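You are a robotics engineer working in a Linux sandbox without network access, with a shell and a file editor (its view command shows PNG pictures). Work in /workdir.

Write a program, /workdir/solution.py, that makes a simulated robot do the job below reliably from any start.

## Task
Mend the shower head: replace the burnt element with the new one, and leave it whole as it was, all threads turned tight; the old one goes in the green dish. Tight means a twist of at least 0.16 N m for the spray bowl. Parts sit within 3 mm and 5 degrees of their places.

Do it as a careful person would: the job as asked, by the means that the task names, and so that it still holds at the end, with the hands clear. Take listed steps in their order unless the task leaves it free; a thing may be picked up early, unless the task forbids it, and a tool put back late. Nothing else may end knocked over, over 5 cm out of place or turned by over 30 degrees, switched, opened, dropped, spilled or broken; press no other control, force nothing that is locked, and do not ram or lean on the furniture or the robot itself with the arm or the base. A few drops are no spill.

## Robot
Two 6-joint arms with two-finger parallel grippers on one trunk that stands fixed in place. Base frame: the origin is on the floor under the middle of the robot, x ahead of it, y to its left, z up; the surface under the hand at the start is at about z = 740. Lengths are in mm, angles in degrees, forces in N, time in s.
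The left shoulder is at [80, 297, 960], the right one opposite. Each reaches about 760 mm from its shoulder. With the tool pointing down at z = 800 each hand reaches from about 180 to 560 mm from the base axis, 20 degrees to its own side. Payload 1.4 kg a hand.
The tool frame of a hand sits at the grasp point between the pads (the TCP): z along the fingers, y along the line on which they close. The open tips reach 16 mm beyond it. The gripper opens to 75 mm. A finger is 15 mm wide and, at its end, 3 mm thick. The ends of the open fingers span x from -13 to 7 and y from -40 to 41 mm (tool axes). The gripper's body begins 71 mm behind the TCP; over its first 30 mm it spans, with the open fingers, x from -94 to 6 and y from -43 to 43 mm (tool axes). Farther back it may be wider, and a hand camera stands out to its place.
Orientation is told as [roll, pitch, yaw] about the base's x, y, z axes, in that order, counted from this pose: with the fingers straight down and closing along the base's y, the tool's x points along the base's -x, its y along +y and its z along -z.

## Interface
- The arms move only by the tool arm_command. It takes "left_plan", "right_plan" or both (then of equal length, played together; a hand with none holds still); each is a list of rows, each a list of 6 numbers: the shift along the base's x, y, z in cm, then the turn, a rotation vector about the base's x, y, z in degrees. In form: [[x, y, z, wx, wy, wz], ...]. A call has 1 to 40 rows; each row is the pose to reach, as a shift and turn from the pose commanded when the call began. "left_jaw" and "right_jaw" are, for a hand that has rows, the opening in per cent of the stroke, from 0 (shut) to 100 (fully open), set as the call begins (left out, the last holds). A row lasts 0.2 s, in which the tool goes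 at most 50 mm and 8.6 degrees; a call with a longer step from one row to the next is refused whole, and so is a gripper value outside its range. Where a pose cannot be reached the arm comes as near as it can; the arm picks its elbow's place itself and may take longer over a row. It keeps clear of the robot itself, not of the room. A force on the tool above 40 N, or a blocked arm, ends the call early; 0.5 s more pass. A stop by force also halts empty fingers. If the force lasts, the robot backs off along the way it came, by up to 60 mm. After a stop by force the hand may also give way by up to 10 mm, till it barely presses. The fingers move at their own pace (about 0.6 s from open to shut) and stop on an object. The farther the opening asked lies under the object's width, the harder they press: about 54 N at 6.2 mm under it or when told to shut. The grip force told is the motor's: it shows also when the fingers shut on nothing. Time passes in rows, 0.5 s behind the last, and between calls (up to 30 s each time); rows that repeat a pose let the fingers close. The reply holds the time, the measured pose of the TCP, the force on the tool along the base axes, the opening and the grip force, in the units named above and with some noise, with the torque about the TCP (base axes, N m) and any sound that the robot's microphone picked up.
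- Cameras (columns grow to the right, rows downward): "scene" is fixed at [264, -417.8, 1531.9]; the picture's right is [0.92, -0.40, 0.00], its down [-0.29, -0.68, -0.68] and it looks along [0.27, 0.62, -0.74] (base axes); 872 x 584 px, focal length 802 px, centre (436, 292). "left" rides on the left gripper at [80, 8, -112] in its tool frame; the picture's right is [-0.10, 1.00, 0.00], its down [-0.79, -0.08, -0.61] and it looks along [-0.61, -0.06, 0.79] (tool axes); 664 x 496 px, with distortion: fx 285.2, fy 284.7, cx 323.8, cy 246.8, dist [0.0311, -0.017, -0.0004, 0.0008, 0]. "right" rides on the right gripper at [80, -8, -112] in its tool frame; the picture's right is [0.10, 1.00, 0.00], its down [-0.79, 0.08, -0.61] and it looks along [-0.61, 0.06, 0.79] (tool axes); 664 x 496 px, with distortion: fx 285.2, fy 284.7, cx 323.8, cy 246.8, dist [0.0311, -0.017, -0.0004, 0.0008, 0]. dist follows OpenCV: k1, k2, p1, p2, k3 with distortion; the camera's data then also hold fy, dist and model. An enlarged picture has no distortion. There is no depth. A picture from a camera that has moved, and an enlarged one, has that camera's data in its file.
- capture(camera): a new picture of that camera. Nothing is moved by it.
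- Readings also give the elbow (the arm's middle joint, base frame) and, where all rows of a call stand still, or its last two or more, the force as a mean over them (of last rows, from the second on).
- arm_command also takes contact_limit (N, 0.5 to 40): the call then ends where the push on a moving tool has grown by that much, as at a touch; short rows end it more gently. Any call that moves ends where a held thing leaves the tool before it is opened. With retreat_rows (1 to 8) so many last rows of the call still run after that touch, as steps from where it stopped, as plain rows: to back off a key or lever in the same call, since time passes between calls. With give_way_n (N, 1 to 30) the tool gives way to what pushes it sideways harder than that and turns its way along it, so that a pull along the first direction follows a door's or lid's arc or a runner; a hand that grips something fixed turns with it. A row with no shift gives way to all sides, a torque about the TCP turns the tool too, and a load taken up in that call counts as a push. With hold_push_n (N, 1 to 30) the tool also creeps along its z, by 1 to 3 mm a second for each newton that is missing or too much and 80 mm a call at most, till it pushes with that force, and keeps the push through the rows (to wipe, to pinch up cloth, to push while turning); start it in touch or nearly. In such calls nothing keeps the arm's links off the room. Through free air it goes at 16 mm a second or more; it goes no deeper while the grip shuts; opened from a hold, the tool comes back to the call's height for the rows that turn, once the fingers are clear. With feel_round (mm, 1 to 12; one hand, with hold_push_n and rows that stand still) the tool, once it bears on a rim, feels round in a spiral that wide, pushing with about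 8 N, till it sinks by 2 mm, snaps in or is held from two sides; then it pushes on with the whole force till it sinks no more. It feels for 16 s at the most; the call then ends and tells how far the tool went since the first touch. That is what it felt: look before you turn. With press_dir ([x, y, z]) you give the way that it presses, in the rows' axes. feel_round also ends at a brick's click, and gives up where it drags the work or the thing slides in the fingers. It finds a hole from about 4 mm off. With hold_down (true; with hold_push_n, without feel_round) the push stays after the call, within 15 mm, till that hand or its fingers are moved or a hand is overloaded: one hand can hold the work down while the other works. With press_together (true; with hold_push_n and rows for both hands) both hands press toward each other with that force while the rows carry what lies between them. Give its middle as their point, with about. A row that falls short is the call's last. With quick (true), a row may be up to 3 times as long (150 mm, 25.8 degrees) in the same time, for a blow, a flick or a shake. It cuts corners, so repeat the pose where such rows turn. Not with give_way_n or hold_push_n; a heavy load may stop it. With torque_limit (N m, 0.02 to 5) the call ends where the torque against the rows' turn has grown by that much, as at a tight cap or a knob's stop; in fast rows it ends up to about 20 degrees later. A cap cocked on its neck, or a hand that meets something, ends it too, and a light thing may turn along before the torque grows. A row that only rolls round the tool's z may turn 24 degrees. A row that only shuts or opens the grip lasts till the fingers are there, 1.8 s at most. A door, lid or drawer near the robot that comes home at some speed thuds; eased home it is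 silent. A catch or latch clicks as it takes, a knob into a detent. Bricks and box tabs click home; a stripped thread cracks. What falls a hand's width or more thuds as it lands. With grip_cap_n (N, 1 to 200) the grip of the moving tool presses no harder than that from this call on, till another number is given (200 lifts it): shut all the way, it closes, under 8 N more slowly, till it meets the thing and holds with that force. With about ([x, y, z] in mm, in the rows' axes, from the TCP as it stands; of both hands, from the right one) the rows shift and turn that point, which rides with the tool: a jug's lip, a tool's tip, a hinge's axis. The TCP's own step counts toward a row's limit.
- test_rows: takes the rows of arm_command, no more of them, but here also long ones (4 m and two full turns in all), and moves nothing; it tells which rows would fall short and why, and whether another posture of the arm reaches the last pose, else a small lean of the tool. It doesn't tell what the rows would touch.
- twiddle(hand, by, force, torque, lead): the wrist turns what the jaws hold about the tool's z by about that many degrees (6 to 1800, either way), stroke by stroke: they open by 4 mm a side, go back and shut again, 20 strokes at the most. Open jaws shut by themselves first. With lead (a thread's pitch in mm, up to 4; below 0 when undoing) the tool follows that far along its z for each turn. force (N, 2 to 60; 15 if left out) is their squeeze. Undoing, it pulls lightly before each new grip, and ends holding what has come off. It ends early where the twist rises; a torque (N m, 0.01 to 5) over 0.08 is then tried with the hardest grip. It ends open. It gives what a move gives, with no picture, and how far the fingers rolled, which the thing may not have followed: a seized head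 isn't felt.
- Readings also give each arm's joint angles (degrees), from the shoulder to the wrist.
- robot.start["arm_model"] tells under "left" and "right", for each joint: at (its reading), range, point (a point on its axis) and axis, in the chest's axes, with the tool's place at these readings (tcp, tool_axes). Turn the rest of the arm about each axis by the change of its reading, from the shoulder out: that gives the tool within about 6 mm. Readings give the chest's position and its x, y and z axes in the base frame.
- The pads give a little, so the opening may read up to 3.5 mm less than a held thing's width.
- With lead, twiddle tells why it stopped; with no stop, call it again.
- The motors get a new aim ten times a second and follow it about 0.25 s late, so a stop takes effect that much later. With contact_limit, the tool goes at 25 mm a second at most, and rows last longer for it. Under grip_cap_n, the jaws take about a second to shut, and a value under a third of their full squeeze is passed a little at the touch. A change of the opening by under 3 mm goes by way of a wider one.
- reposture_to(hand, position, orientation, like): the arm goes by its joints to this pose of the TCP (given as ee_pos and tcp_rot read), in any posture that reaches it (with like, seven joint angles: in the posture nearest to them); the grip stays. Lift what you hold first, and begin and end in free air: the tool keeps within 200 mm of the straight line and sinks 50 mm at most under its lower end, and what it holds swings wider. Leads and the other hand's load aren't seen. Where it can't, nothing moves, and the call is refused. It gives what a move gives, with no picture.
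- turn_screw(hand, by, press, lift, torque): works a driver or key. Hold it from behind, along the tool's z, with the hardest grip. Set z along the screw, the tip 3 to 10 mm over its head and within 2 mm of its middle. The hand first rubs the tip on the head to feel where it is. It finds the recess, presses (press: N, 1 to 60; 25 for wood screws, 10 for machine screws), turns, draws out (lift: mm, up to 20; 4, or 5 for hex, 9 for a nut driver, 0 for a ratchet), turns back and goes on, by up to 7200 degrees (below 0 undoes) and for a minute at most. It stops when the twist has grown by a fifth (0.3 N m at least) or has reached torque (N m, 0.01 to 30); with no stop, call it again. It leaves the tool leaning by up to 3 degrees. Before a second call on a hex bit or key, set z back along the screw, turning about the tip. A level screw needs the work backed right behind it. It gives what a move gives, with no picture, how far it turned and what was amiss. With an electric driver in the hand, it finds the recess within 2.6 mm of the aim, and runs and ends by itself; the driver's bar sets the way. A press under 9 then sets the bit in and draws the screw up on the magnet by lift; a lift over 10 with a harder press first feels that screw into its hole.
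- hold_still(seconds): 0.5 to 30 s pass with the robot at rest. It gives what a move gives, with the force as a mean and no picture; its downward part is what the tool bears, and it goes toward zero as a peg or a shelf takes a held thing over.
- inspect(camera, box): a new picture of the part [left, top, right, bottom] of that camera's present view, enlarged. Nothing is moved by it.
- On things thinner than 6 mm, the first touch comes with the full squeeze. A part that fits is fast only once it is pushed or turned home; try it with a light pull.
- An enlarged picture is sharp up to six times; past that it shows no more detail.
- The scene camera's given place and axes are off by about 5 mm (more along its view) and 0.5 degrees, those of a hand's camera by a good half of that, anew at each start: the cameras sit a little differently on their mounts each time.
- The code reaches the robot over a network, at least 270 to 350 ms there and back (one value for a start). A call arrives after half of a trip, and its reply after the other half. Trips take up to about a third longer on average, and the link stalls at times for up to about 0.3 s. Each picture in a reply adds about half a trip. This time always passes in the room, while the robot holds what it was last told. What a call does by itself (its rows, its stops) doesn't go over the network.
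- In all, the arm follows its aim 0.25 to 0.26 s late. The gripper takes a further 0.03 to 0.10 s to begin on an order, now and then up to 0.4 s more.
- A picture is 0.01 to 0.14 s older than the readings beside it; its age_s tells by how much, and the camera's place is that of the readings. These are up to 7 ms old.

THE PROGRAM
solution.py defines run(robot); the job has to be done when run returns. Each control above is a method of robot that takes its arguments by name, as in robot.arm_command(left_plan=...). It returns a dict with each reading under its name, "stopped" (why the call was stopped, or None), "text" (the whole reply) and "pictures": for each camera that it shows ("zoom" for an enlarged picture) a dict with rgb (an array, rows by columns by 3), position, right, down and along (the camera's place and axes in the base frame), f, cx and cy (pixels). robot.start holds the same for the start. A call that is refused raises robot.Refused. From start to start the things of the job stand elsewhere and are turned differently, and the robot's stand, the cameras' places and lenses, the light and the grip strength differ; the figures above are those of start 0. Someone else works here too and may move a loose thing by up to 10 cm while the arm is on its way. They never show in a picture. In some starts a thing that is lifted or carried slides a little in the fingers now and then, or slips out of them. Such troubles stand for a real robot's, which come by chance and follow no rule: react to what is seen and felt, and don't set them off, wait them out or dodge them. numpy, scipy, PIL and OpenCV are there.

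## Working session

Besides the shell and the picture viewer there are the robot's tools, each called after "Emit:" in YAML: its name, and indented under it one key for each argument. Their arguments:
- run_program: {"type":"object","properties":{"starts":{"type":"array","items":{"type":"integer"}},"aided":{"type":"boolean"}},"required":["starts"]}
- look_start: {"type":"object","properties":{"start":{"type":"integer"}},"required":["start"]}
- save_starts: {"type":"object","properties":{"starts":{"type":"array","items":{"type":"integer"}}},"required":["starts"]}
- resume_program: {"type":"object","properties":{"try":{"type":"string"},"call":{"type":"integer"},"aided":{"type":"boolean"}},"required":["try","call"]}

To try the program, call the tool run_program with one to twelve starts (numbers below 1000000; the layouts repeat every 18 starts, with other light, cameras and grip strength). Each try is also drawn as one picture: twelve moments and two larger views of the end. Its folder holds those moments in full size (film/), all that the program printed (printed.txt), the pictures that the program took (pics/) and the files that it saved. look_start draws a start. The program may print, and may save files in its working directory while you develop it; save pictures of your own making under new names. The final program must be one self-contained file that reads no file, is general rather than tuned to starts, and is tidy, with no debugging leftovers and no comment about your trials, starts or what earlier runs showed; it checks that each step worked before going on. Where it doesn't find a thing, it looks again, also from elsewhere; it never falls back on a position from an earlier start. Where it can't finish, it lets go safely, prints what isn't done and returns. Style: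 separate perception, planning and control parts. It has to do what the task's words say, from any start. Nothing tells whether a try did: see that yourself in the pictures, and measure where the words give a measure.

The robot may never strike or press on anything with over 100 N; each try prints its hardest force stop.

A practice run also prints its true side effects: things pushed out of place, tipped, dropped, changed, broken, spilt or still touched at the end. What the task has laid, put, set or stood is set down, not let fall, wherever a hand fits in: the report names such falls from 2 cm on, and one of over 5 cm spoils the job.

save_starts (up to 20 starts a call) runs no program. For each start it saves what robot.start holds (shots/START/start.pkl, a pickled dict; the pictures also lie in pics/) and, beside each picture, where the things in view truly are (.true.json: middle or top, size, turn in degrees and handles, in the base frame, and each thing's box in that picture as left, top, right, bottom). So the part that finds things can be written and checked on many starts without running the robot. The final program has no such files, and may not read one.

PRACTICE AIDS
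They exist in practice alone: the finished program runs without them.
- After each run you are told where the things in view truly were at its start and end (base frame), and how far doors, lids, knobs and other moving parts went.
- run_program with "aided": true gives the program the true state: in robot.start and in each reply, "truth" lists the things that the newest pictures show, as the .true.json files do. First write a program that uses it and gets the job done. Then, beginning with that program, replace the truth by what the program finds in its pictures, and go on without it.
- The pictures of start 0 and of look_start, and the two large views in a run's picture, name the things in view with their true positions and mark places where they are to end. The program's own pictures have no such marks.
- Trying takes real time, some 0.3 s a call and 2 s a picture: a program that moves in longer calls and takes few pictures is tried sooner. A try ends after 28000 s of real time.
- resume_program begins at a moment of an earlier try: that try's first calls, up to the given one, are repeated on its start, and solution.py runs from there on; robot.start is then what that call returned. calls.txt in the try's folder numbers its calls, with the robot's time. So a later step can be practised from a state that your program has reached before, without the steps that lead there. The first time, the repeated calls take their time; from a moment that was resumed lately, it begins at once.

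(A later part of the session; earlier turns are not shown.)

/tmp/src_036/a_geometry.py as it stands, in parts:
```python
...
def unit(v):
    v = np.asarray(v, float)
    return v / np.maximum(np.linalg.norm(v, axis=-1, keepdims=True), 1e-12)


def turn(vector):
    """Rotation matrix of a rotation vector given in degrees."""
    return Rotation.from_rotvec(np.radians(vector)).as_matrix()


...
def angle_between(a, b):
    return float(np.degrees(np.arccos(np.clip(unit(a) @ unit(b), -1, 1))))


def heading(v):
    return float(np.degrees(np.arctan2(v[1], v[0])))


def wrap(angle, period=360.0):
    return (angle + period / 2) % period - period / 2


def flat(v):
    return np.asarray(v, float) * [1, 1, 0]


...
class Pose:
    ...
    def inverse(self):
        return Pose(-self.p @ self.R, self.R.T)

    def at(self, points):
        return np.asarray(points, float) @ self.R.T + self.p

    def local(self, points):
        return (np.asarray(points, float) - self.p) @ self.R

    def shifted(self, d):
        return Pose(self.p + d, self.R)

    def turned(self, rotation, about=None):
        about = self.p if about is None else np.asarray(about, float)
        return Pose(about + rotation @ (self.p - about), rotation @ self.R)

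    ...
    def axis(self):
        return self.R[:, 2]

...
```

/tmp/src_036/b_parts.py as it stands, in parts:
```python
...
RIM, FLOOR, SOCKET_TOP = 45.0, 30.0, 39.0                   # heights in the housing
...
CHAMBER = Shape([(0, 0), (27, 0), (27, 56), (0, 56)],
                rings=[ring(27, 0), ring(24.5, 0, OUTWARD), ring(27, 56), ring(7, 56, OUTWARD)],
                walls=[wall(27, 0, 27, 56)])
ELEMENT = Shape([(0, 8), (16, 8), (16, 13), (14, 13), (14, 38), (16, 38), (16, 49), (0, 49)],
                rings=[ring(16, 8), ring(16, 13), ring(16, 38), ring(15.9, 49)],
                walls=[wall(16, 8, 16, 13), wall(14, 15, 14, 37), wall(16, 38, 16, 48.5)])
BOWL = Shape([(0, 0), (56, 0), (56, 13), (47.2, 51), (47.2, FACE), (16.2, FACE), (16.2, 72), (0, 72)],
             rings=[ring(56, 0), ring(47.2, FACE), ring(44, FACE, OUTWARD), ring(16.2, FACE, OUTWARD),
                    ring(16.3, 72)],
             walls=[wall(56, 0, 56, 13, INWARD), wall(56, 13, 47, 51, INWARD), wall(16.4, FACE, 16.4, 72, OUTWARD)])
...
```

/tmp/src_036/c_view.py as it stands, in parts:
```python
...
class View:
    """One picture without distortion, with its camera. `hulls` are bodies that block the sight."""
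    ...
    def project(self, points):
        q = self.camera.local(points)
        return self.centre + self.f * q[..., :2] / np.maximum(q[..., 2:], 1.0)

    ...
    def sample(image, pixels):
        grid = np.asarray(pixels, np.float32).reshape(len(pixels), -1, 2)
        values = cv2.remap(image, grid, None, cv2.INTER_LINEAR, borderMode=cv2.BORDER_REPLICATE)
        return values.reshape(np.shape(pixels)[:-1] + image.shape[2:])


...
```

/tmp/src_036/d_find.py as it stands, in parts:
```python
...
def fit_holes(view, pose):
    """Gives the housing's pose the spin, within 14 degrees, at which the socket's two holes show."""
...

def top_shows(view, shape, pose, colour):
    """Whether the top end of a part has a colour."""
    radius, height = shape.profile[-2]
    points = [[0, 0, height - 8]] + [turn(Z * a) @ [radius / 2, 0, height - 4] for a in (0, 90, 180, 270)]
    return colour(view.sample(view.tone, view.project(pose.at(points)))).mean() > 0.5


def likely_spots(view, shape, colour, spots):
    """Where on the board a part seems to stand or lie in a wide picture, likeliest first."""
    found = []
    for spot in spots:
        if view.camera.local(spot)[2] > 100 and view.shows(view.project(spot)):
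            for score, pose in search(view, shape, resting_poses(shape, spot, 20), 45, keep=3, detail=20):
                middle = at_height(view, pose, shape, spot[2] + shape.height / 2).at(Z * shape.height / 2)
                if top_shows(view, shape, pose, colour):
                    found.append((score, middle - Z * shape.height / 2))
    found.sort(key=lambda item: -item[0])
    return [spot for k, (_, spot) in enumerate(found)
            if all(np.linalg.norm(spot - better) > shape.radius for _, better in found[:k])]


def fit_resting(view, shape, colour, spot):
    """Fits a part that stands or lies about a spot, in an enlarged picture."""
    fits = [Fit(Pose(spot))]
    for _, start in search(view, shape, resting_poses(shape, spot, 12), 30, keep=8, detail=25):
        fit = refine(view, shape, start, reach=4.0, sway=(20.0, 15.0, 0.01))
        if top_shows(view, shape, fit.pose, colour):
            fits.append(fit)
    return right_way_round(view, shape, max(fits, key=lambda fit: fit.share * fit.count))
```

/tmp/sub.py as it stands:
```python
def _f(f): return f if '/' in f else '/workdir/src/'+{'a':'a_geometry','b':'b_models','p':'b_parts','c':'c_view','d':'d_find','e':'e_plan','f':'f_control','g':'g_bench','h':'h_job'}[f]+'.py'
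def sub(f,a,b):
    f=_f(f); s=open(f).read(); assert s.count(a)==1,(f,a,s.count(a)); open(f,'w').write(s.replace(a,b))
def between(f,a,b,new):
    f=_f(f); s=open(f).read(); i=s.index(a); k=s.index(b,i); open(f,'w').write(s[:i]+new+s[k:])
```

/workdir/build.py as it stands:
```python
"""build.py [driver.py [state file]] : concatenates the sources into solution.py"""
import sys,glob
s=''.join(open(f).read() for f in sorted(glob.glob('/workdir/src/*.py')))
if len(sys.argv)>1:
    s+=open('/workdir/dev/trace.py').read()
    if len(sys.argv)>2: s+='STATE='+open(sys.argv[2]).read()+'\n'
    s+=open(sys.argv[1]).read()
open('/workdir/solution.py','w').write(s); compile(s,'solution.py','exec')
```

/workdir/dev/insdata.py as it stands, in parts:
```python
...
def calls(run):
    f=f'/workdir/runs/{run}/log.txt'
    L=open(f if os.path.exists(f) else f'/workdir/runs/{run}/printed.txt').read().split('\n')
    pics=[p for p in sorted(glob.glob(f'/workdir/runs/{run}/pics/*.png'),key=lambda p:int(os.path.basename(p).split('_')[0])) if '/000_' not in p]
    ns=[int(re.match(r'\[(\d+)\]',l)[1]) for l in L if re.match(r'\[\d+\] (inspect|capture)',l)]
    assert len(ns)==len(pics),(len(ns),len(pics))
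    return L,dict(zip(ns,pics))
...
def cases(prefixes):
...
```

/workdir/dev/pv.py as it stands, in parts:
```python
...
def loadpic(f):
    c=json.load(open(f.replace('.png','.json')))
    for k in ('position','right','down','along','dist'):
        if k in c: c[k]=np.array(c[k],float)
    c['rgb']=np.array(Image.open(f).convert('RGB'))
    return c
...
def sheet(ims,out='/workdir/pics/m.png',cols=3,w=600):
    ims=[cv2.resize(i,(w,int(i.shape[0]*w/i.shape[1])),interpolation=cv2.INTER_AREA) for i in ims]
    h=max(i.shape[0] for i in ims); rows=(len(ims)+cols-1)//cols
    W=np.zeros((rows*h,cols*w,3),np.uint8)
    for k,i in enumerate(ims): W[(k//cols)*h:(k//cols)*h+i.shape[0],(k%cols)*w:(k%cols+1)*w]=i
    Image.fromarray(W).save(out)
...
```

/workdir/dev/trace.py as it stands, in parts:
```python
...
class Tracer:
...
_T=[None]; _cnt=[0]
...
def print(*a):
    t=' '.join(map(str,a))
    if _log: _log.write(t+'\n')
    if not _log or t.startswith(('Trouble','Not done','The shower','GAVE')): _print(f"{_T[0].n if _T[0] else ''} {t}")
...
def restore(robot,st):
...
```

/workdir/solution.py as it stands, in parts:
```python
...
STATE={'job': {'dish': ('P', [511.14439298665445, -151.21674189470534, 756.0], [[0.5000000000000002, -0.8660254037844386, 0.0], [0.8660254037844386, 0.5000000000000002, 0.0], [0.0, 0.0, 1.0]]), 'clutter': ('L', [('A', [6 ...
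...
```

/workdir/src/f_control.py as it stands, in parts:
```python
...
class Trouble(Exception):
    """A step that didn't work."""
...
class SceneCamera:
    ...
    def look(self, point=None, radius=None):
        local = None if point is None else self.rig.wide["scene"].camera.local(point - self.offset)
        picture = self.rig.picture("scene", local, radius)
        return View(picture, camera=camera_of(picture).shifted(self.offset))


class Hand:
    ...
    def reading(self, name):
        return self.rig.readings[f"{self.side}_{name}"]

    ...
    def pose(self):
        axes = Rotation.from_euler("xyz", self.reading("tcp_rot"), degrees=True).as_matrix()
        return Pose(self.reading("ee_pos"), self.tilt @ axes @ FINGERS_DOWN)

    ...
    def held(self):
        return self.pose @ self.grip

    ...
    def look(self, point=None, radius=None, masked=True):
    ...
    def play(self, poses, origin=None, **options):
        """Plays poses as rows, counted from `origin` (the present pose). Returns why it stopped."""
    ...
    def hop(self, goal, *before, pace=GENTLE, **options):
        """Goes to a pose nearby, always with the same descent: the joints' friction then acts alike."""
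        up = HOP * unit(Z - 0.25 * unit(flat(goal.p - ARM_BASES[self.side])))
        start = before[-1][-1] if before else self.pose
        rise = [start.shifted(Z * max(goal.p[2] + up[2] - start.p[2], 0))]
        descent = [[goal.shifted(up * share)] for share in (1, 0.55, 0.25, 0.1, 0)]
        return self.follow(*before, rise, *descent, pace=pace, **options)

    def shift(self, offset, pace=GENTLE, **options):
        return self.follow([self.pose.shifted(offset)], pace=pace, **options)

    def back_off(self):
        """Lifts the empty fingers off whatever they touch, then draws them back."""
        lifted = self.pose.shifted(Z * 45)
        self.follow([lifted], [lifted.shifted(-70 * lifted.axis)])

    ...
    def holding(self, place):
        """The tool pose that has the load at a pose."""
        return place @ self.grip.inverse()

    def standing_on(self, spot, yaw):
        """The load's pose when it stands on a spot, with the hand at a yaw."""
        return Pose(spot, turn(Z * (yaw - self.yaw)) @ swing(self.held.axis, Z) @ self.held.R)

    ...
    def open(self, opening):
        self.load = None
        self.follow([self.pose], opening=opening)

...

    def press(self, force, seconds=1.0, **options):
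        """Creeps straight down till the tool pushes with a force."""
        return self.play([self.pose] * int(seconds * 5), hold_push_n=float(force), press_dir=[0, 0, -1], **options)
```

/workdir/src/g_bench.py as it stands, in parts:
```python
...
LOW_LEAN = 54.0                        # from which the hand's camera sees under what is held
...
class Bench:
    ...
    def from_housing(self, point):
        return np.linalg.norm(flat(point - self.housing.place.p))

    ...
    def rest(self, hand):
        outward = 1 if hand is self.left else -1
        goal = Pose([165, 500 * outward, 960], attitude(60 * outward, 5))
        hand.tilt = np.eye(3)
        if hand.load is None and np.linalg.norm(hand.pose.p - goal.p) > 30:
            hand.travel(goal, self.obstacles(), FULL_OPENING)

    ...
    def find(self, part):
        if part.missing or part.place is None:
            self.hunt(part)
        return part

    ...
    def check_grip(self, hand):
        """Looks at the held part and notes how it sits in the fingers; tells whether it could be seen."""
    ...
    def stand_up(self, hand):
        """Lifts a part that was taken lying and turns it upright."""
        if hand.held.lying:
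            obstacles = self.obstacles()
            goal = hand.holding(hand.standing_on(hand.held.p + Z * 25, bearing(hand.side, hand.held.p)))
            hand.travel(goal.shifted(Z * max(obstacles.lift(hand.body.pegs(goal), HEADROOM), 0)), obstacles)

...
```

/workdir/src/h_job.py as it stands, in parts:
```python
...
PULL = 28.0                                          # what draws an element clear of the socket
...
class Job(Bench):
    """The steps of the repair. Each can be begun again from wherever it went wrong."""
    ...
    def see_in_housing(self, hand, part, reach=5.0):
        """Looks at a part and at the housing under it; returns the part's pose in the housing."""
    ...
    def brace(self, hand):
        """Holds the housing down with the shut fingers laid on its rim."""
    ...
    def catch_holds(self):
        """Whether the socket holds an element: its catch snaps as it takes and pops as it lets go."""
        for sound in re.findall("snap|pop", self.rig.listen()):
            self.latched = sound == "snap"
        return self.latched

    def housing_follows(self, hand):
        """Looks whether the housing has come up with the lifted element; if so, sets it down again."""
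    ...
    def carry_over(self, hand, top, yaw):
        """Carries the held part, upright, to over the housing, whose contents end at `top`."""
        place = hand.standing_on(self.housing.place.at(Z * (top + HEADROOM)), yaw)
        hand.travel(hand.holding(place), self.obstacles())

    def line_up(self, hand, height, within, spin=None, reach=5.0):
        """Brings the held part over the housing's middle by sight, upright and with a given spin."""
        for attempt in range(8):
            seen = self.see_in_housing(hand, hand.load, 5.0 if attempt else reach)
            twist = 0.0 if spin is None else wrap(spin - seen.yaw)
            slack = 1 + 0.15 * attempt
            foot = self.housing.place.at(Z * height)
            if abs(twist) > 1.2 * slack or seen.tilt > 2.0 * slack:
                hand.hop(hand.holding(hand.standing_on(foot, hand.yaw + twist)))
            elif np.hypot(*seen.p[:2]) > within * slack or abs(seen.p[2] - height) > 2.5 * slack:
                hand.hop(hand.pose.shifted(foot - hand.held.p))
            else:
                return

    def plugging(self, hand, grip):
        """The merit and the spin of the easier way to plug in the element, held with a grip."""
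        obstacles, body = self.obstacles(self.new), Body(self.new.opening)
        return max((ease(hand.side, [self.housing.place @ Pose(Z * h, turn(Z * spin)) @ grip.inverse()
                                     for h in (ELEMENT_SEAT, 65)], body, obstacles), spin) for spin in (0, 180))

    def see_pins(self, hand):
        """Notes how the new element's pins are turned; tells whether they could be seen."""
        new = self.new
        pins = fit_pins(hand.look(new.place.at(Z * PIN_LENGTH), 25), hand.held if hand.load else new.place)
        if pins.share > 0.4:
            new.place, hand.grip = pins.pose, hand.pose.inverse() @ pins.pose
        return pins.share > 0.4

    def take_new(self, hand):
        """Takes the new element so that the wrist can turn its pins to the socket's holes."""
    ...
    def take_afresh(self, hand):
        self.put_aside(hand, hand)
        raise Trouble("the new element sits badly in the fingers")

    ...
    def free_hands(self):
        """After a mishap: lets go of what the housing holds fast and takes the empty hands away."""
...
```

```bash
cd /workdir; cat > /tmp/e2.py <<'EOF'
exec(open('/tmp/sub.py').read())
between('d','def top_shows(','def likely_spots(','''def top_colour(view, shape, pose):
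    """The colour of a part's top end, from its face and, as that may gleam, from its near side."""
    radius, height = shape.profile[-2]
    near = unit(flat(pose.local(view.camera.p)))
    points = [turn(Z * angle) @ near * r + Z * h
              for angle in (-40, 0, 40) for r, h in ((radius, height - 6), (radius / 3, height))]
    tone = view.sample(view.tone, view.project(pose.at(points)))
    return next((colour for colour, least in ((is_red, 0.3), (is_blue, 0.3), (is_dull, 0.6))
                 if colour(tone).mean() > least), None)


''')
sub('d','if top_shows(view, shape, pose, colour):','if top_colour(view, shape, pose) is colour:')
sub('d','if top_shows(view, shape, fit.pose, colour):','if top_colour(view, shape, fit.pose) is colour:')
EOF
python /tmp/e2.py
cat > dev/t_hunt.py <<'EOF'
exec(open('/workdir/dev/insdata.py').read().split("if __name__")[0])
if len(sys.argv)>1: exec(open('/tmp/src_036/d_find.py').read())
for run in sorted(os.listdir('runs')):
    if not run.startswith(('032','034')): continue
    try: L,P=calls(run)
    except Exception: continue
    n=0; step=''; pic=None; T={}
    for l in L:
        m=re.match(r'\[(\d+)\] (.*)',l)
        if m: n=int(m[1])
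        if l.startswith('#####'): step=l.split()[1]
        if 'TRUE' in l and pic is None:
            for nm,c,y,t in eval(l.split('TRUE')[1]): T[nm]=np.array(c)
        if m and 'capture' in l and 'scene' in l and step=='discard_burnt' and pic is None: pic=P[n]
    if not pic: continue
    v=View(loadpic(pic)); h=T['shower housing']-[32,0,0]
    spots=[np.array([h[0]+x,h[1]+y,752.]) for x in range(-180,181,60) for y in range(-360,361,60)]
    out=[]
    for nm,sh,col in (('spray bowl',BOWL,is_blue),('heating chamber',CHAMBER,is_dull),('new element',ELEMENT,is_red),('burnt element',ELEMENT,is_dull)):
        if nm not in T: continue
        S=likely_spots(v,sh,col,spots)
        d=[np.linalg.norm((s-T[nm])[:2]) for s in S]
        k=next((i for i,x in enumerate(d) if x<35),None)
        out.append((nm[:5],k,None if k is None else round(d[k]),len(S)))
    print(run,out,flush=True)
EOF
python dev/t_hunt.py > /tmp/new.txt & python dev/t_hunt.py old > /tmp/old.txt; wait; paste -d'\n' /tmp/old.txt /tmp/new.txt
```

```text
032_start20 [('spray', 0, 3, 1), ('heati', 0, 3, 36), ('new e', 0, 5, 2), ('burnt', 13, 34, 46)]
032_start20 [('spray', 0, 3, 1), ('heati', 0, 3, 34), ('new e', 0, 5, 2), ('burnt', 11, 34, 42)]
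032_start32 [('spray', None, None, 0), ('heati', 0, 12, 40), ('new e', 0, 8, 1), ('burnt', 4, 31, 44)]
032_start32 [('spray', 0, 9, 1), ('heati', 0, 12, 38), ('new e', 0, 8, 1), ('burnt', 4, 31, 44)]
034_start37 [('spray', 0, 6, 1), ('heati', None, None, 35), ('new e', 0, 2, 1), ('burnt', 10, 17, 44)]
034_start37 [('spray', 0, 6, 1), ('heati', None, None, 34), ('new e', 0, 2, 2), ('burnt', 9, 17, 40)]
034_start39 [('spray', 0, 11, 1), ('heati', 0, 9, 42), ('new e', 0, 7, 2), ('burnt', 14, 27, 56)]
034_start39 [('spray', 0, 7, 1), ('heati', 0, 9, 41), ('new e', 0, 7, 2), ('burnt', 16, 27, 59)]
034_start40 [('spray', None, None, 1), ('heati', 0, 18, 43), ('new e', 0, 15, 2), ('burnt', None, None, 47)]
034_start40 [('spray', 0, 19, 1), ('heati', 0, 18, 40), ('new e', 0, 15, 2), ('burnt', None, None, 48)]
034_start42 [('spray', 0, 17, 2), ('heati', 0, 14, 48), ('new e', None, None, 1), ('burnt', 10, 20, 62)]
034_start42 [('spray', 0, 17, 2), ('heati', 0, 14, 46), ('new e', None, None, 1), ('burnt', 11, 20, 60)]
034_start43 [('spray', None, None, 0), ('heati', 5, 3, 29), ('new e', 0, 5, 1), ('burnt', None, None, 35)]
034_start43 [('spray', 0, 3, 1), ('heati', 6, 3, 28), ('new e', 0, 5, 1), ('burnt', None, None, 33)]
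034_start44 [('spray', 0, 8, 1), ('heati', 0, 7, 45), ('new e', 0, 5, 1), ('burnt', 17, 26, 57)]
034_start44 [('spray', 0, 8, 1), ('heati', 0, 7, 43), ('new e', 0, 5, 1), ('burnt', 18, 26, 59)]
034_start46 [('spray', 0, 27, 1), ('heati', 0, 26, 49), ('new e', 0, 13, 1), ('burnt', 5, 27, 69)]
034_start46 [('spray', 0, 27, 2), ('heati', 0, 26, 49), ('new e', 0, 13, 1), ('burnt', 5, 27, 67)]
034_start47 [('spray', 0, 15, 1), ('heati', 0, 15, 41), ('new e', 0, 9, 1), ('burnt', 16, 34, 55)]
034_start47 [('spray', 0, 15, 2), ('heati', 0, 15, 39), ('new e', 0, 9, 1), ('burnt', 16, 34, 53)]
034_start49 [('spray', 0, 10, 1), ('heati', 0, 13, 49), ('new e', 0, 6, 1), ('burnt', 7, 31, 62)]
034_start49 [('spray', 0, 10, 2), ('heati', 0, 13, 50), ('new e', 0, 6, 1), ('burnt', 6, 31, 59)]
034_start51 [('spray', 0, 5, 1), ('heati', None, None, 39), ('new e', 0, 6, 1), ('burnt', 18, 30, 50)]
034_start51 [('spray', 0, 5, 1), ('heati', None, None, 37), ('new e', 0, 6, 1), ('burnt', 16, 30, 43)]
034_start53 [('spray', None, None, 1), ('heati', 0, 17, 45), ('new e', 0, 11, 2), ('burnt', 5, 26, 61)]
034_start53 [('spray', 0, 18, 1), ('heati', 0, 17, 43), ('new e', 0, 11, 2), ('burnt', 6, 26, 62)]
034_start59 [('spray', 0, 6, 1), ('heati', 0, 4, 51), ('new e', 0, 3, 1), ('burnt', 10, 29, 50)]
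034_start59 [('spray', 0, 6, 1), ('heati', 0, 4, 51), ('new e', 0, 3, 2), ('burnt', 11, 29, 53)]
```

```bash
cd /workdir; python - <<'EOF'
s=open('dev/full.py').read().split('def run(robot):')[0]
s+='''def run(robot):
    j=restore(robot,STATE); hand,new=j.left,j.new
    j.take_new(hand); j.stand_up(hand)
    spin=j.plugging(hand,hand.grip)[1]
    j.carry_over(hand, RIM, hand.yaw + wrap(j.housing.place.yaw + spin - hand.held.yaw))
    j.line_up(hand, 60, 4.0, reach=30)
    j.see_pins(hand)
    j.housing.place = fit_holes(hand.look(j.housing.place.at(Z * SOCKET_TOP), 28), j.housing.place)
    spin=j.plugging(hand,hand.grip)[1]
    def line(height,off,sp,within=0.7):
        for attempt in range(8):
            seen=j.see_in_housing(hand,new); twist=wrap(sp-seen.yaw); slack=1+.15*attempt
            foot=j.housing.place.at(Z*height+off)
            if abs(twist)>1.2*slack or seen.tilt>2*slack: hand.hop(hand.holding(hand.standing_on(foot,hand.yaw+twist)))
            elif np.hypot(*(seen.p-off)[:2])>within*slack or abs(seen.p[2]-height)>2.5*slack: hand.hop(hand.pose.shifted(foot-hand.held.p))
            else: return seen,attempt
        return j.see_in_housing(hand,new),9
    out=turn(Z*(hand.yaw-j.housing.place.yaw))
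    def show(tag,s):
        T=_T[0].truth
        print('PROBE   ',tag,s.p@out,'yaw',round(wrap(s.yaw-spin),1),'true',wrap(T['new element']['yaw']-T['shower housing']['yaw'],180) if 'new element' in T and 'shower housing' in T else None,'tilt',(s.axis@out)[:2]*57.3,'F',np.array(hand.reading('wrist_force'))@turn(Z*hand.yaw),'Tz',hand.reading('torque')[2],'lean',round(angle_between(hand.pose.axis,-hand.held.axis),1))
    for mode,tw in CASES:
        s0,n=line(SOCKET_TOP+3,out@[-0.4,0,0],spin+tw); p0=hand.pose; fwd=turn(Z*hand.yaw)@X; side=np.cross(Z,fwd); axis=hand.held.p
        print('PROBE',mode,tw,'n',n); show('before',s0)
        drop=s0.p[2]-34.5
        low=p0.shifted(-Z*drop-fwd*0.7)
        down=[p0.shifted((low.p-p0.p)*f) for f in (.25,.5,.75,1)]
        if mode=='plain': hand.play(down+[low])
        if mode=='give': hand.play(down+[low]*6,give_way_n=1.0)
        if mode=='wiggle':
            t=np.arange(1,33)/32
            hand.play(down+[low.turned(turn(Z*6*np.sin(2*np.pi*f)),axis).shifted(fwd*1.0*np.sin(8*np.pi*f)) for f in t]+[low])
        if mode=='dither':
            t=np.arange(1,17)/16
            hand.play(down+[low.shifted(fwd*1.5*np.sin(4*np.pi*f)+side*2*np.sin(2*np.pi*f)) for f in t]+[low])
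        show('after ',j.see_in_housing(hand,new))
        if j.catch_holds(): print('PROBE latched'); return
        hand.shift(Z*9)
CASES=[(m,t) for t in (0,3.5,-3.5,6,-6) for m in ('plain','give','wiggle','dither')]
'''
open('dev/probe2.py','w').write(s)
EOF
python build.py dev/probe2.py runs/034_start39/state_discard_burnt.txt
```

```text
(no output)
```

Emit:
resume_program:
  try: "034_start39"
  call: 154
  aided: true

```text
start 39: the program ran to its end; ended at 837 s after 280 calls; force stops 0; side effects: shower element is still touched; picture: runs/037_start39/film.png
truly, at the start (base frame, mm): new element middle [430.0, -50.0, 776.0], turned 61.0 degrees; spray bowl middle [525.0, 90.0, 824.0], turned -90.0 degrees; scrap dish top [516.0, -159.0, 756.0], turned 150.0 degrees; green dish middle [516.0, -159.0, 763.0], turned 150.0 degrees; shower housing middle [557.0, 90.0, 774.0], turned -90.0 degrees; shower work board middle [585.0, 90.0, 761.0], turned -90.0 degrees
truly, at the end (base frame, mm): heating chamber middle [478.0, 317.0, 780.0], turned -59.0 degrees; new element middle [526.0, 90.0, 819.0], turned 89.0 degrees; spray bowl middle [634.0, 323.0, 788.0], turned 115.0 degrees; burnt element middle [507.0, -167.0, 772.0], turned -103.0 degrees; scrap dish top [516.0, -159.0, 756.0], turned 150.0 degrees; shower housing middle [558.0, 90.0, 774.0], turned -90.0 degrees; shower work board middle [585.0, 90.0, 761.0], turned -90.0 degrees; green dish middle [516.0, -159.0, 763.0], turned 150.0 degrees; shower leaflet middle [868.0, 67.0, 873.0], turned -90.0 degrees
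```

```bash
cd /workdir; grep PROBE runs/037_start39/log.txt | cut -c1-200
```

```text
PROBE plain 0 n 2
PROBE    before [ 0.   0.2 42.2] yaw -0.1 true 1.0 tilt [-0.6 -0.1] F [-1.1  0.   1. ] Tz -0.05 lean 55.1
PROBE    after  [ 0.7  0.1 35.4] yaw -0.1 true 1.0 tilt [-1.  -0.2] F [-0.9  0.6  0.8] Tz -0.02 lean 54.9
PROBE give 0 n 3
PROBE    before [-0.  -0.7 41.8] yaw 0.0 true 1.0 tilt [-0.7 -0.3] F [-1.6  0.   0.7] Tz -0.01 lean 54.8
PROBE    after  [ 0.9 -0.2 36.9] yaw 0.1 true 1.0 tilt [-0.9 -0.2] F [-0.6  0.1  2.1] Tz -0.04 lean 55.1
PROBE wiggle 0 n 2
PROBE    before [-1.1  0.3 42.1] yaw 0.1 true 1.0 tilt [-0.4 -0.3] F [-1.9  1.   0.6] Tz -0.04 lean 55.2
PROBE    after  [ 0.7  0.6 37.7] yaw -0.4 true 1.0 tilt [0.2 0.4] F [-3.5  1.4  0.6] Tz -0.03 lean 57.3
PROBE dither 0 n 0
PROBE    before [-0.   0.5 42.4] yaw -0.3 true 1.0 tilt [1.  0.3] F [ 0.4 -0.3 -2.5] Tz 0.0 lean 57.7
PROBE    after  [ 0.4 -0.5 38. ] yaw -0.0 true 1.0 tilt [0.4 0.2] F [-1.5  0.2  0.7] Tz -0.02 lean 57.4
PROBE plain 3.5 n 2
PROBE    before [-0.9  0.2 40.6] yaw 3.0 true 5.0 tilt [ 0.8 -0.1] F [-2.5  0.9  1. ] Tz -0.06 lean 57.5
PROBE    after  [ 0.7 -0.1 37.8] yaw 3.0 true 5.0 tilt [0.4 0.1] F [-1.3  0.1  0.4] Tz 0.01 lean 57.6
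PROBE give 3.5 n 2
PROBE    before [-1.1 -0.1 40.3] yaw 3.1 true 5.0 tilt [ 0.9 -0.1] F [-4.   0.5  1.6] Tz -0.03 lean 57.6
PROBE    after  [ 0.7 -0.4 37.9] yaw 3.0 true 5.0 tilt [0.4 0.1] F [ 0.6 -0.4  2.6] Tz -0.06 lean 57.7
PROBE wiggle 3.5 n 2
PROBE    before [-1.1 -0.1 41.4] yaw 3.2 true 5.0 tilt [ 0.8 -0.2] F [-2.5  2.1  0.8] Tz -0.02 lean 57.6
PROBE    after  [ 4.3 -1.2 38.9] yaw 2.8 true 5.0 tilt [-1.1  0.2] F [-1.5  1.2 -0.4] Tz -0.01 lean 57.3
PROBE dither 3.5 n 2
PROBE    before [-1.2 -0.3 42.4] yaw 3.1 true 5.0 tilt [0.7 0. ] F [-3.3  1.7  1.1] Tz -0.04 lean 57.5
PROBE    after  [ 1.1 -0.  37.3] yaw 3.5 true 5.0 tilt [ 0.4 -0.1] F [-3.6  1.6  3.5] Tz -0.03 lean 58.0
PROBE plain -3.5 n 3
PROBE    before [ 0.5  0.1 43.4] yaw -2.4 true -1.0 tilt [0.7 1.2] F [-1.8  0.4  0.6] Tz 0.03 lean 57.7
PROBE    after  [ 0.9  0.2 34.7] yaw -2.5 true -1.0 tilt [0.9 0.7] F [ 0.2 -0.5  0.8] Tz 0.01 lean 58.0
PROBE give -3.5 n 3
PROBE    before [ 0.   0.1 42. ] yaw -2.6 true -1.0 tilt [1.2 0.9] F [-4.7 -0.3  2. ] Tz 0.0 lean 58.0
PROBE    after  [ 1.1  0.  36.5] yaw -2.6 true -1.0 tilt [0.8 0.9] F [-0.5 -0.5  3.1] Tz 0.03 lean 58.0
PROBE wiggle -3.5 n 3
PROBE    before [-0.7  0.  41.6] yaw -2.7 true -1.0 tilt [1.2 0.9] F [-2.6 -0.3  1. ] Tz 0.06 lean 58.1
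PROBE    after  [ 0.8 -0.1 35.5] yaw -3.7 true 0.0 tilt [ 1.2 -0.2] F [-1.3  1.7  0.5] Tz -0.02 lean 58.4
PROBE dither -3.5 n 3
PROBE    before [-0.2 -0.8 42.7] yaw -3.4 true 0.0 tilt [1.6 0.1] F [-2.4  1.3  1.5] Tz -0.01 lean 58.5
PROBE    after  [ 0.7  0.1 34.1] yaw -3.6 true 0.0 tilt [ 1.3 -0.1] F [ 1.3 -0.1 -0.7] Tz -0.03 lean 58.5
PROBE plain 6 n 2
PROBE    before [-1.1 -0.  42. ] yaw 5.8 true 10.0 tilt [ 0.7 -0.4] F [-2.8  0.8  0.4] Tz -0.04 lean 58.2
PROBE    after  [ 1.5 -0.4 38.5] yaw 5.8 true 10.0 tilt [ 0.2 -0.4] F [-1.7 -0.2  3.1] Tz -0.07 lean 58.2
PROBE give 6 n 3
PROBE    before [ 0.2 -0.4 42.4] yaw 5.9 true 10.0 tilt [ 0.8 -0.4] F [-0.9  0.3  0.6] Tz -0.01 lean 58.4
PROBE    after  [ 1.5 -0.4 38.5] yaw 5.9 true 10.0 tilt [ 0.2 -0.5] F [-1.5 -0.6  3. ] Tz -0.05 lean 58.3
PROBE wiggle 6 n 3
PROBE    before [-0.3 -0.1 42.2] yaw 6.1 true 10.0 tilt [ 0.9 -0.4] F [-2.7  0.4  0.5] Tz 0.0 lean 58.5
PROBE    after  [ 4.1 -1.1 38.8] yaw 5.2 true 8.0 tilt [-0.7  0.3] F [-4.3  1.9  0. ] Tz -0.03 lean 58.7
PROBE dither 6 n 3
PROBE    before [-0.1 -0.7 42.2] yaw 5.9 true 9.0 tilt [ 0.9 -0.3] F [-2.3  0.6  1.1] Tz -0.06 lean 58.6
PROBE    after  [ 5.4 -2.5 38.8] yaw 6.0 true 9.0 tilt [-0.7 -0. ] F [-0.   0.1 -1. ] Tz -0.01 lean 58.7
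PROBE plain -6 n 2
PROBE    before [-0.6  0.8 40.8] yaw -4.9 true -2.0 tilt [1.4 0.5] F [-2.8  0.5  0.3] Tz 0.03 lean 58.6
PROBE    after  [ 1.   0.7 37.4] yaw -5.1 true -2.0 tilt [0.6 0.1] F [-1.  -0.2  2.6] Tz 0.03 lean 58.2
PROBE give -6 n 3
PROBE    before [-0.4  0.3 41.7] yaw -5.2 true -2.0 tilt [1.6 0.5] F [-1.8  0.4  0.5] Tz 0.06 lean 58.9
PROBE    after  [ 1.   0.2 36.7] yaw -5.3 true -2.0 tilt [0.4 0.3] F [-1.1  0.1  3.3] Tz 0.03 lean 58.1
PROBE wiggle -6 n 3
PROBE    before [-0.8 -0.  41.5] yaw -5.3 true -2.0 tilt [1.5 0.7] F [-2.2  0.3  0.9] Tz 0.04 lean 58.8
PROBE    after  [ 0.7  0.1 35.9] yaw -6.5 true -2.0 tilt [1.7 0.2] F [-1.8  0.7 -0.7] Tz -0.05 lean 59.6
PROBE dither -6 n 2
PROBE    before [-1.2 -0.1 42.8] yaw -6.3 true -1.0 tilt [0.3 0. ] F [-1.7  1.1  2.6] Tz -0.01 lean 60.0
PROBE    after  [ 0.9 -0.  35.5] yaw -6.0 true -1.0 tilt [-1.5 -0.2] F [-1.6 -0.3  0.4] Tz 0.0 lean 58.9
```

```bash
cd /workdir; cat > dev/t_ins.py <<'EOF'
exec(open('/workdir/dev/insdata.py').read().split("if __name__")[0])
C=list(cases(('029','030','031','032','033','034','035','036','037')))
ims=[]
for c in C:
    v=View(loadpic(c['pins'])); d=c['ep']-v.camera.p
    L,_=calls(c['run']); txt='\n'.join(L); k=txt.index(f"[{c['n']}]"); seg=txt[k:]; e=seg.find('heard: snap'); seg=seg[:e] if e>0 else ''
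    print(c['run'],c['n'],'view az',round(wrap(heading(d)-c['yh'],180)),'el',round(90-angle_between(d,-Z)),'pins-true',round(wrap(c['yp']-c['true']-c['th'],180),1),'holes-true',round(c['yh']-c['th'],1),'err',round(wrap(c['true']-c['yp']+c['yh'],180),1),'presses',re.findall(r"'hold_push_n': ([\d.]+)",seg))
    ims.append(v.rgb)
sheet(ims[-16:],cols=4,w=450)
EOF
python dev/t_ins.py
```

```text
031_start18 187 view az 38 el 21 pins-true 1.6 holes-true 4.4 err 2.8 presses ['4.0']
032_start20 210 view az 54 el 17 pins-true 0.1 holes-true 1.4 err 1.3 presses ['4.0']
032_start27 169 view az -79 el 18 pins-true 0.3 holes-true -1.4 err -1.7 presses ['4.0', '7.0']
032_start30 172 view az -28 el 17 pins-true 2.5 holes-true 3.5 err 1.0 presses ['4.0']
032_start32 171 view az 17 el 18 pins-true -0.8 holes-true -0.8 err 0.0 presses ['4.0']
032_start34 155 view az -77 el 18 pins-true -2.4 holes-true -4.1 err -1.7 presses ['4.0', '7.0', '4.0']
032_start34 177 view az -84 el 19 pins-true -1.8 holes-true -0.1 err 1.7 presses ['4.0']
034_start37 193 view az -59 el 15 pins-true -0.9 holes-true 2.4 err 3.3 presses []
034_start37 243 view az -54 el 2 pins-true -1.6 holes-true 1.9 err 3.5 presses []
034_start39 170 view az -24 el 18 pins-true 1.2 holes-true 4.6 err 3.4 presses []
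034_start39 222 view az -30 el -12 pins-true -1.6 holes-true 17.6 err 19.2 presses []
034_start40 162 view az -12 el 15 pins-true -1.8 holes-true 2.3 err 4.1 presses []
034_start43 175 view az -73 el 16 pins-true -1.9 holes-true 0.6 err 2.5 presses ['4.0']
034_start44 169 view az -2 el 18 pins-true 1.0 holes-true 2.9 err 1.9 presses ['4.0']
034_start46 159 view az -82 el 17 pins-true -0.4 holes-true 1.3 err 1.7 presses ['4.0']
034_start47 162 view az 87 el 15 pins-true -0.4 holes-true -0.1 err 0.3 presses ['4.0', '7.0']
034_start49 167 view az 54 el 15 pins-true -2.2 holes-true -0.8 err 1.4 presses ['4.0', '7.0']
034_start51 169 view az -39 el 17 pins-true -3.9 holes-true -0.9 err 3.0 presses ['4.0']
034_start53 167 view az -39 el 14 pins-true -0.1 holes-true 2.3 err 2.4 presses ['4.0']
035_start39 170 view az -23 el 17 pins-true -0.9 holes-true 2.6 err 3.5 presses []
036_start39 170 view az -23 el 17 pins-true 3.3 holes-true 3.6 err 0.3 presses ['4.0', '4.0', '4.0', '4.0', '4.0', '2.0', '4.0']
036_start39 270 view az -13 el 18 pins-true 2.3 holes-true 4.1 err 1.8 presses ['4.0']
037_start39 170 view az -23 el 18 pins-true 2.6 holes-true 3.1 err 0.5 presses []
```

View /workdir/pics/m.png

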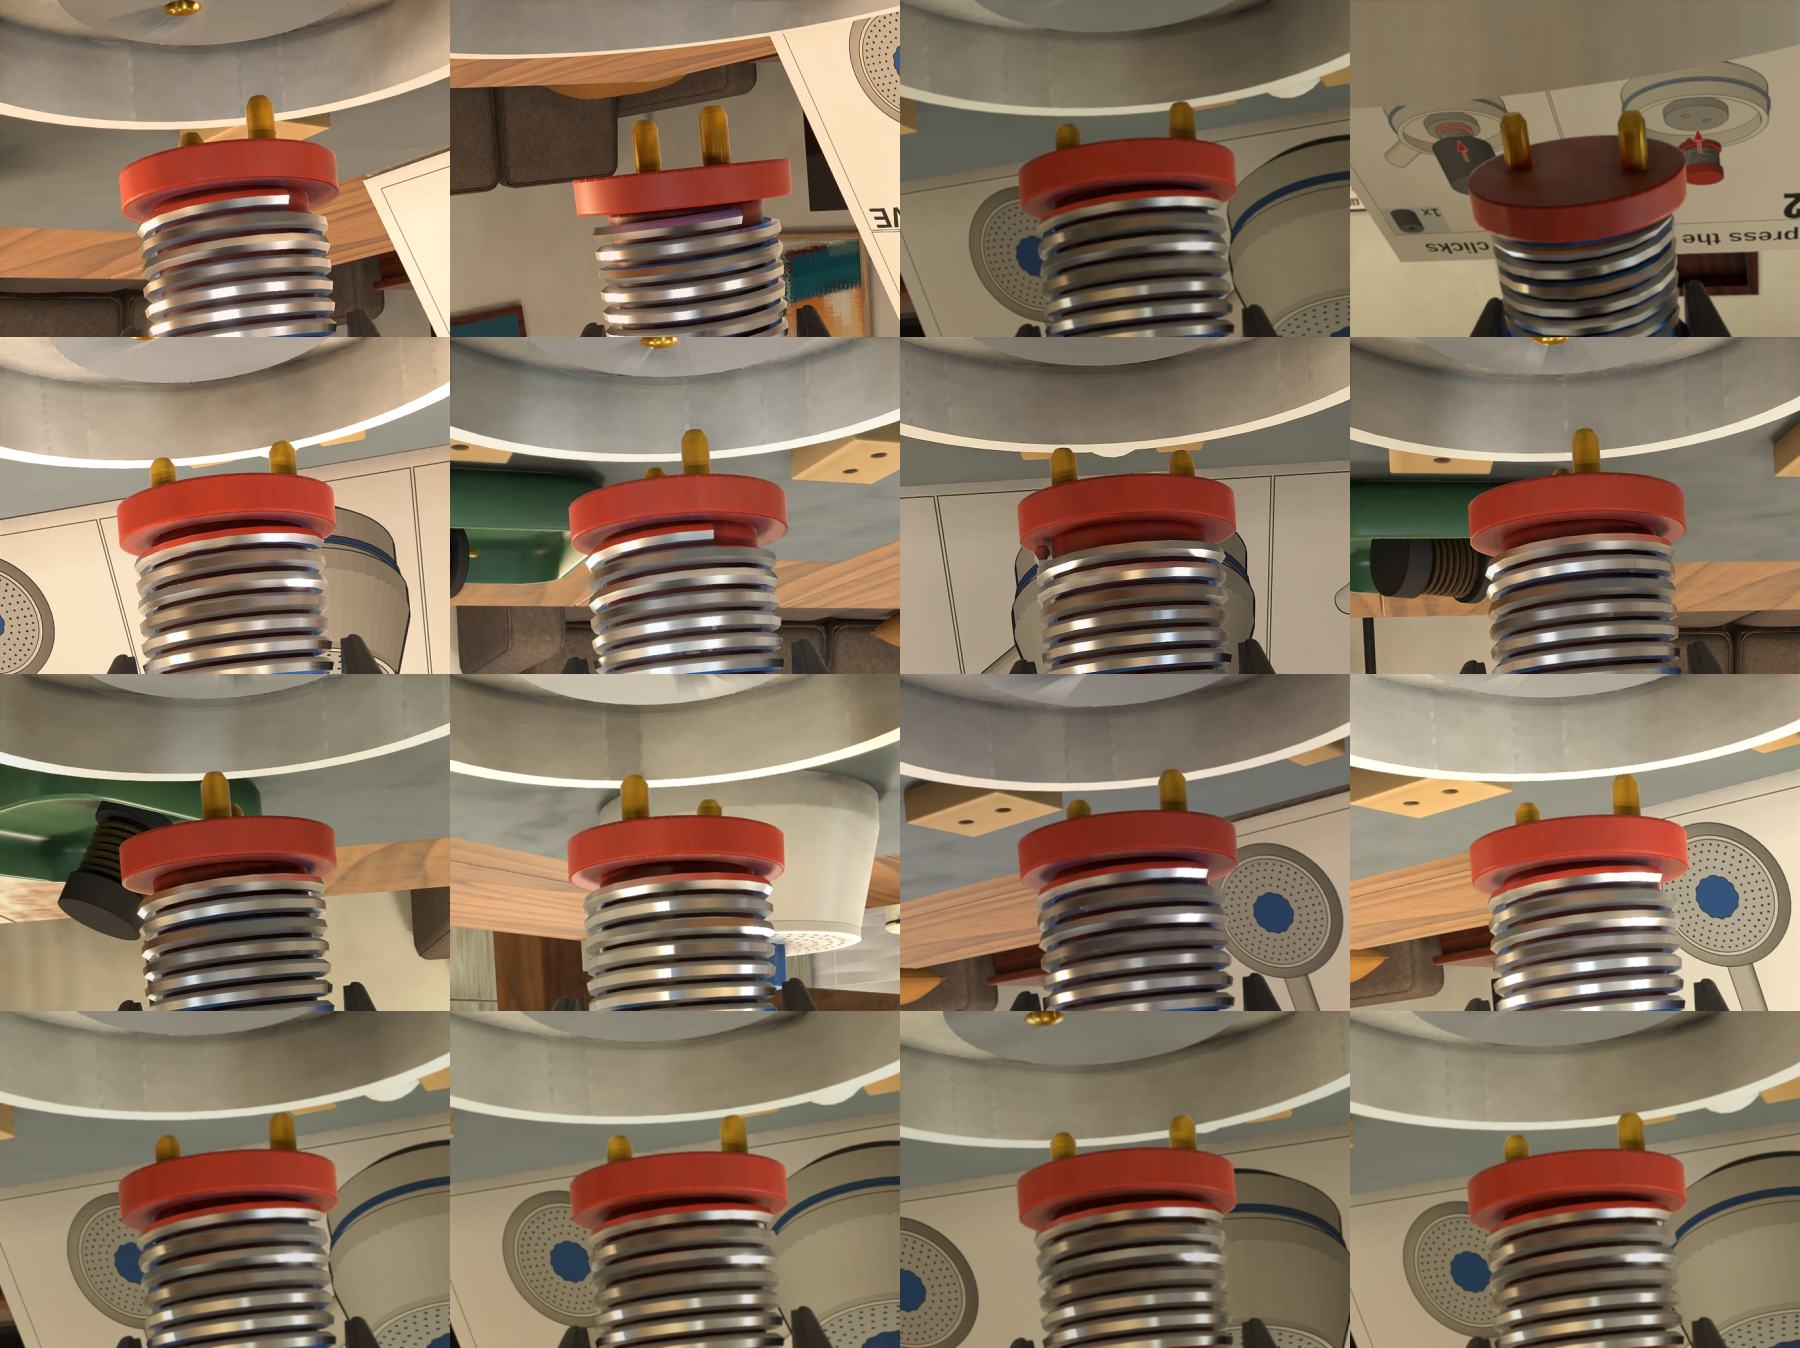

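```bash
cd /workdir; cat > /tmp/e3.py <<'EOF'
exec(open('/tmp/sub.py').read())
sub('f','''    def press(self, force, seconds=1.0, **options):
        """Creeps straight down till the tool pushes with a force."""
        return self.play([self.pose] * int(seconds * 5), hold_push_n=float(force), press_dir=[0, 0, -1], **options)
''','''    def downward(self, slant):
        """A way down that draws back by `slant` a mm: leaning fingers tend to push outward."""
        return -Z - slant * turn(Z * self.yaw) @ X

    def press(self, force, seconds=1.0, slant=0.0, **options):
        """Creeps down till the tool pushes with a force."""
        way = unit(self.downward(slant)).tolist()
        return self.play([self.pose] * int(seconds * 5), hold_push_n=float(force), press_dir=way, **options)
''')
sub('h','''                hand.hop(hand.pose.shifted(foot - hand.held.p))
            else:
                return
''','''                hand.hop(hand.pose.shifted(foot - hand.held.p))
            else:
                break
''')
EOF
python /tmp/e3.py
python - <<'EOF'
s=open('/workdir/dev/full.py').read().split('def run(robot):')[0]
s+='''CHECK=False
def run(robot):
    j=Job(Tracer(robot)); hand,new=j.left,j.new
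    for st in (j.prepare,j.remove_bowl,j.remove_chamber,j.discard_burnt):
        if not j.attempt(st): return
    rng=np.random.default_rng(int(abs(robot.start['left_ee_pos'][0]*10)))
    by=j.brace_yaw
    j.brace_yaw=lambda h: max(by(h),hand.yaw+72) if h is j.right else by(h)
    def truth():
        T=_T[0].truth
        return wrap(T['new element']['yaw']-T['shower housing']['yaw'],180) if 'new element' in T and 'shower housing' in T else None
    cases=[(m,t) for t in (0,-2.5,2.5) for m in 'ABC']; rng.shuffle(cases)
    def cycle():
        if j.catch_holds():
            j.brace(j.right); hand.shift(Z*PULL); j.right.back_off()
            if j.catch_holds() and j.housing_follows(hand): raise Trouble('stuck')
        mode,tw=cases[-1]; tw=float(tw)
        if hand.load is None: j.rest(j.right); j.take_new(hand)
        elif not j.check_grip(hand) or angle_between(hand.grip.axis, -Z) > LOW_LEAN + 9: j.rest(j.right); j.take_afresh(hand)
        j.stand_up(hand)
        spin=j.plugging(hand,hand.grip)[1]
        if j.from_housing(hand.held.p)>20: j.carry_over(hand, RIM, hand.yaw + wrap(j.housing.place.yaw + spin - hand.held.yaw))
        j.line_up(hand, 60, 4.0, reach=30)
        if not j.see_pins(hand): j.rest(j.right); j.take_afresh(hand)
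        j.housing.place = fit_holes(hand.look(j.housing.place.at(Z * SOCKET_TOP), 28), j.housing.place)
        spin=j.plugging(hand,hand.grip)[1]
        j.line_up(hand, SOCKET_TOP + 3, 0.7, spin+tw)
        s0=j.housing.place.inverse()@hand.held; t0=truth(); out=turn(Z*(hand.yaw-j.housing.place.yaw))
        a,b={'A':(0,0),'B':(0.1,0.25),'C':(0.1,0.5)}[mode]
        hand.shift(hand.downward(a)*(s0.p[2]-35.5))
        res=[]
        for f in (4,7):
            hand.press(f,1.8,b); F=np.array(hand.reading('wrist_force'))@turn(Z*hand.yaw)
            s=j.see_in_housing(hand,new); ok=j.catch_holds()
            res.append(f"{f}N {'SNAP' if ok else 'no  '} p={s.p@out} tilt={(s.axis@out)[:2]*57.3} F={F}")
            if ok or s.p[2]>37.6: break
        print('PROBE',mode,'az',round(wrap(hand.yaw-j.housing.place.yaw,180)),'yaw',round(wrap(s0.yaw-spin),1),'true',t0,'from',s0.p@out,'|',' | '.join(res))
        cases.pop()
        if not ok: hand.shift(Z*20)
    for k in range(14):
        if not cases: break
        try: cycle()
        except Trouble as e:
            print('Trouble',e)
            try: j.free_hands()
            except Trouble: pass
            if j.latched and hand.load is None: break
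'''
open('/workdir/dev/probe3.py','w').write(s)
EOF
python build.py dev/probe3.py
```

```text
(no output)
```

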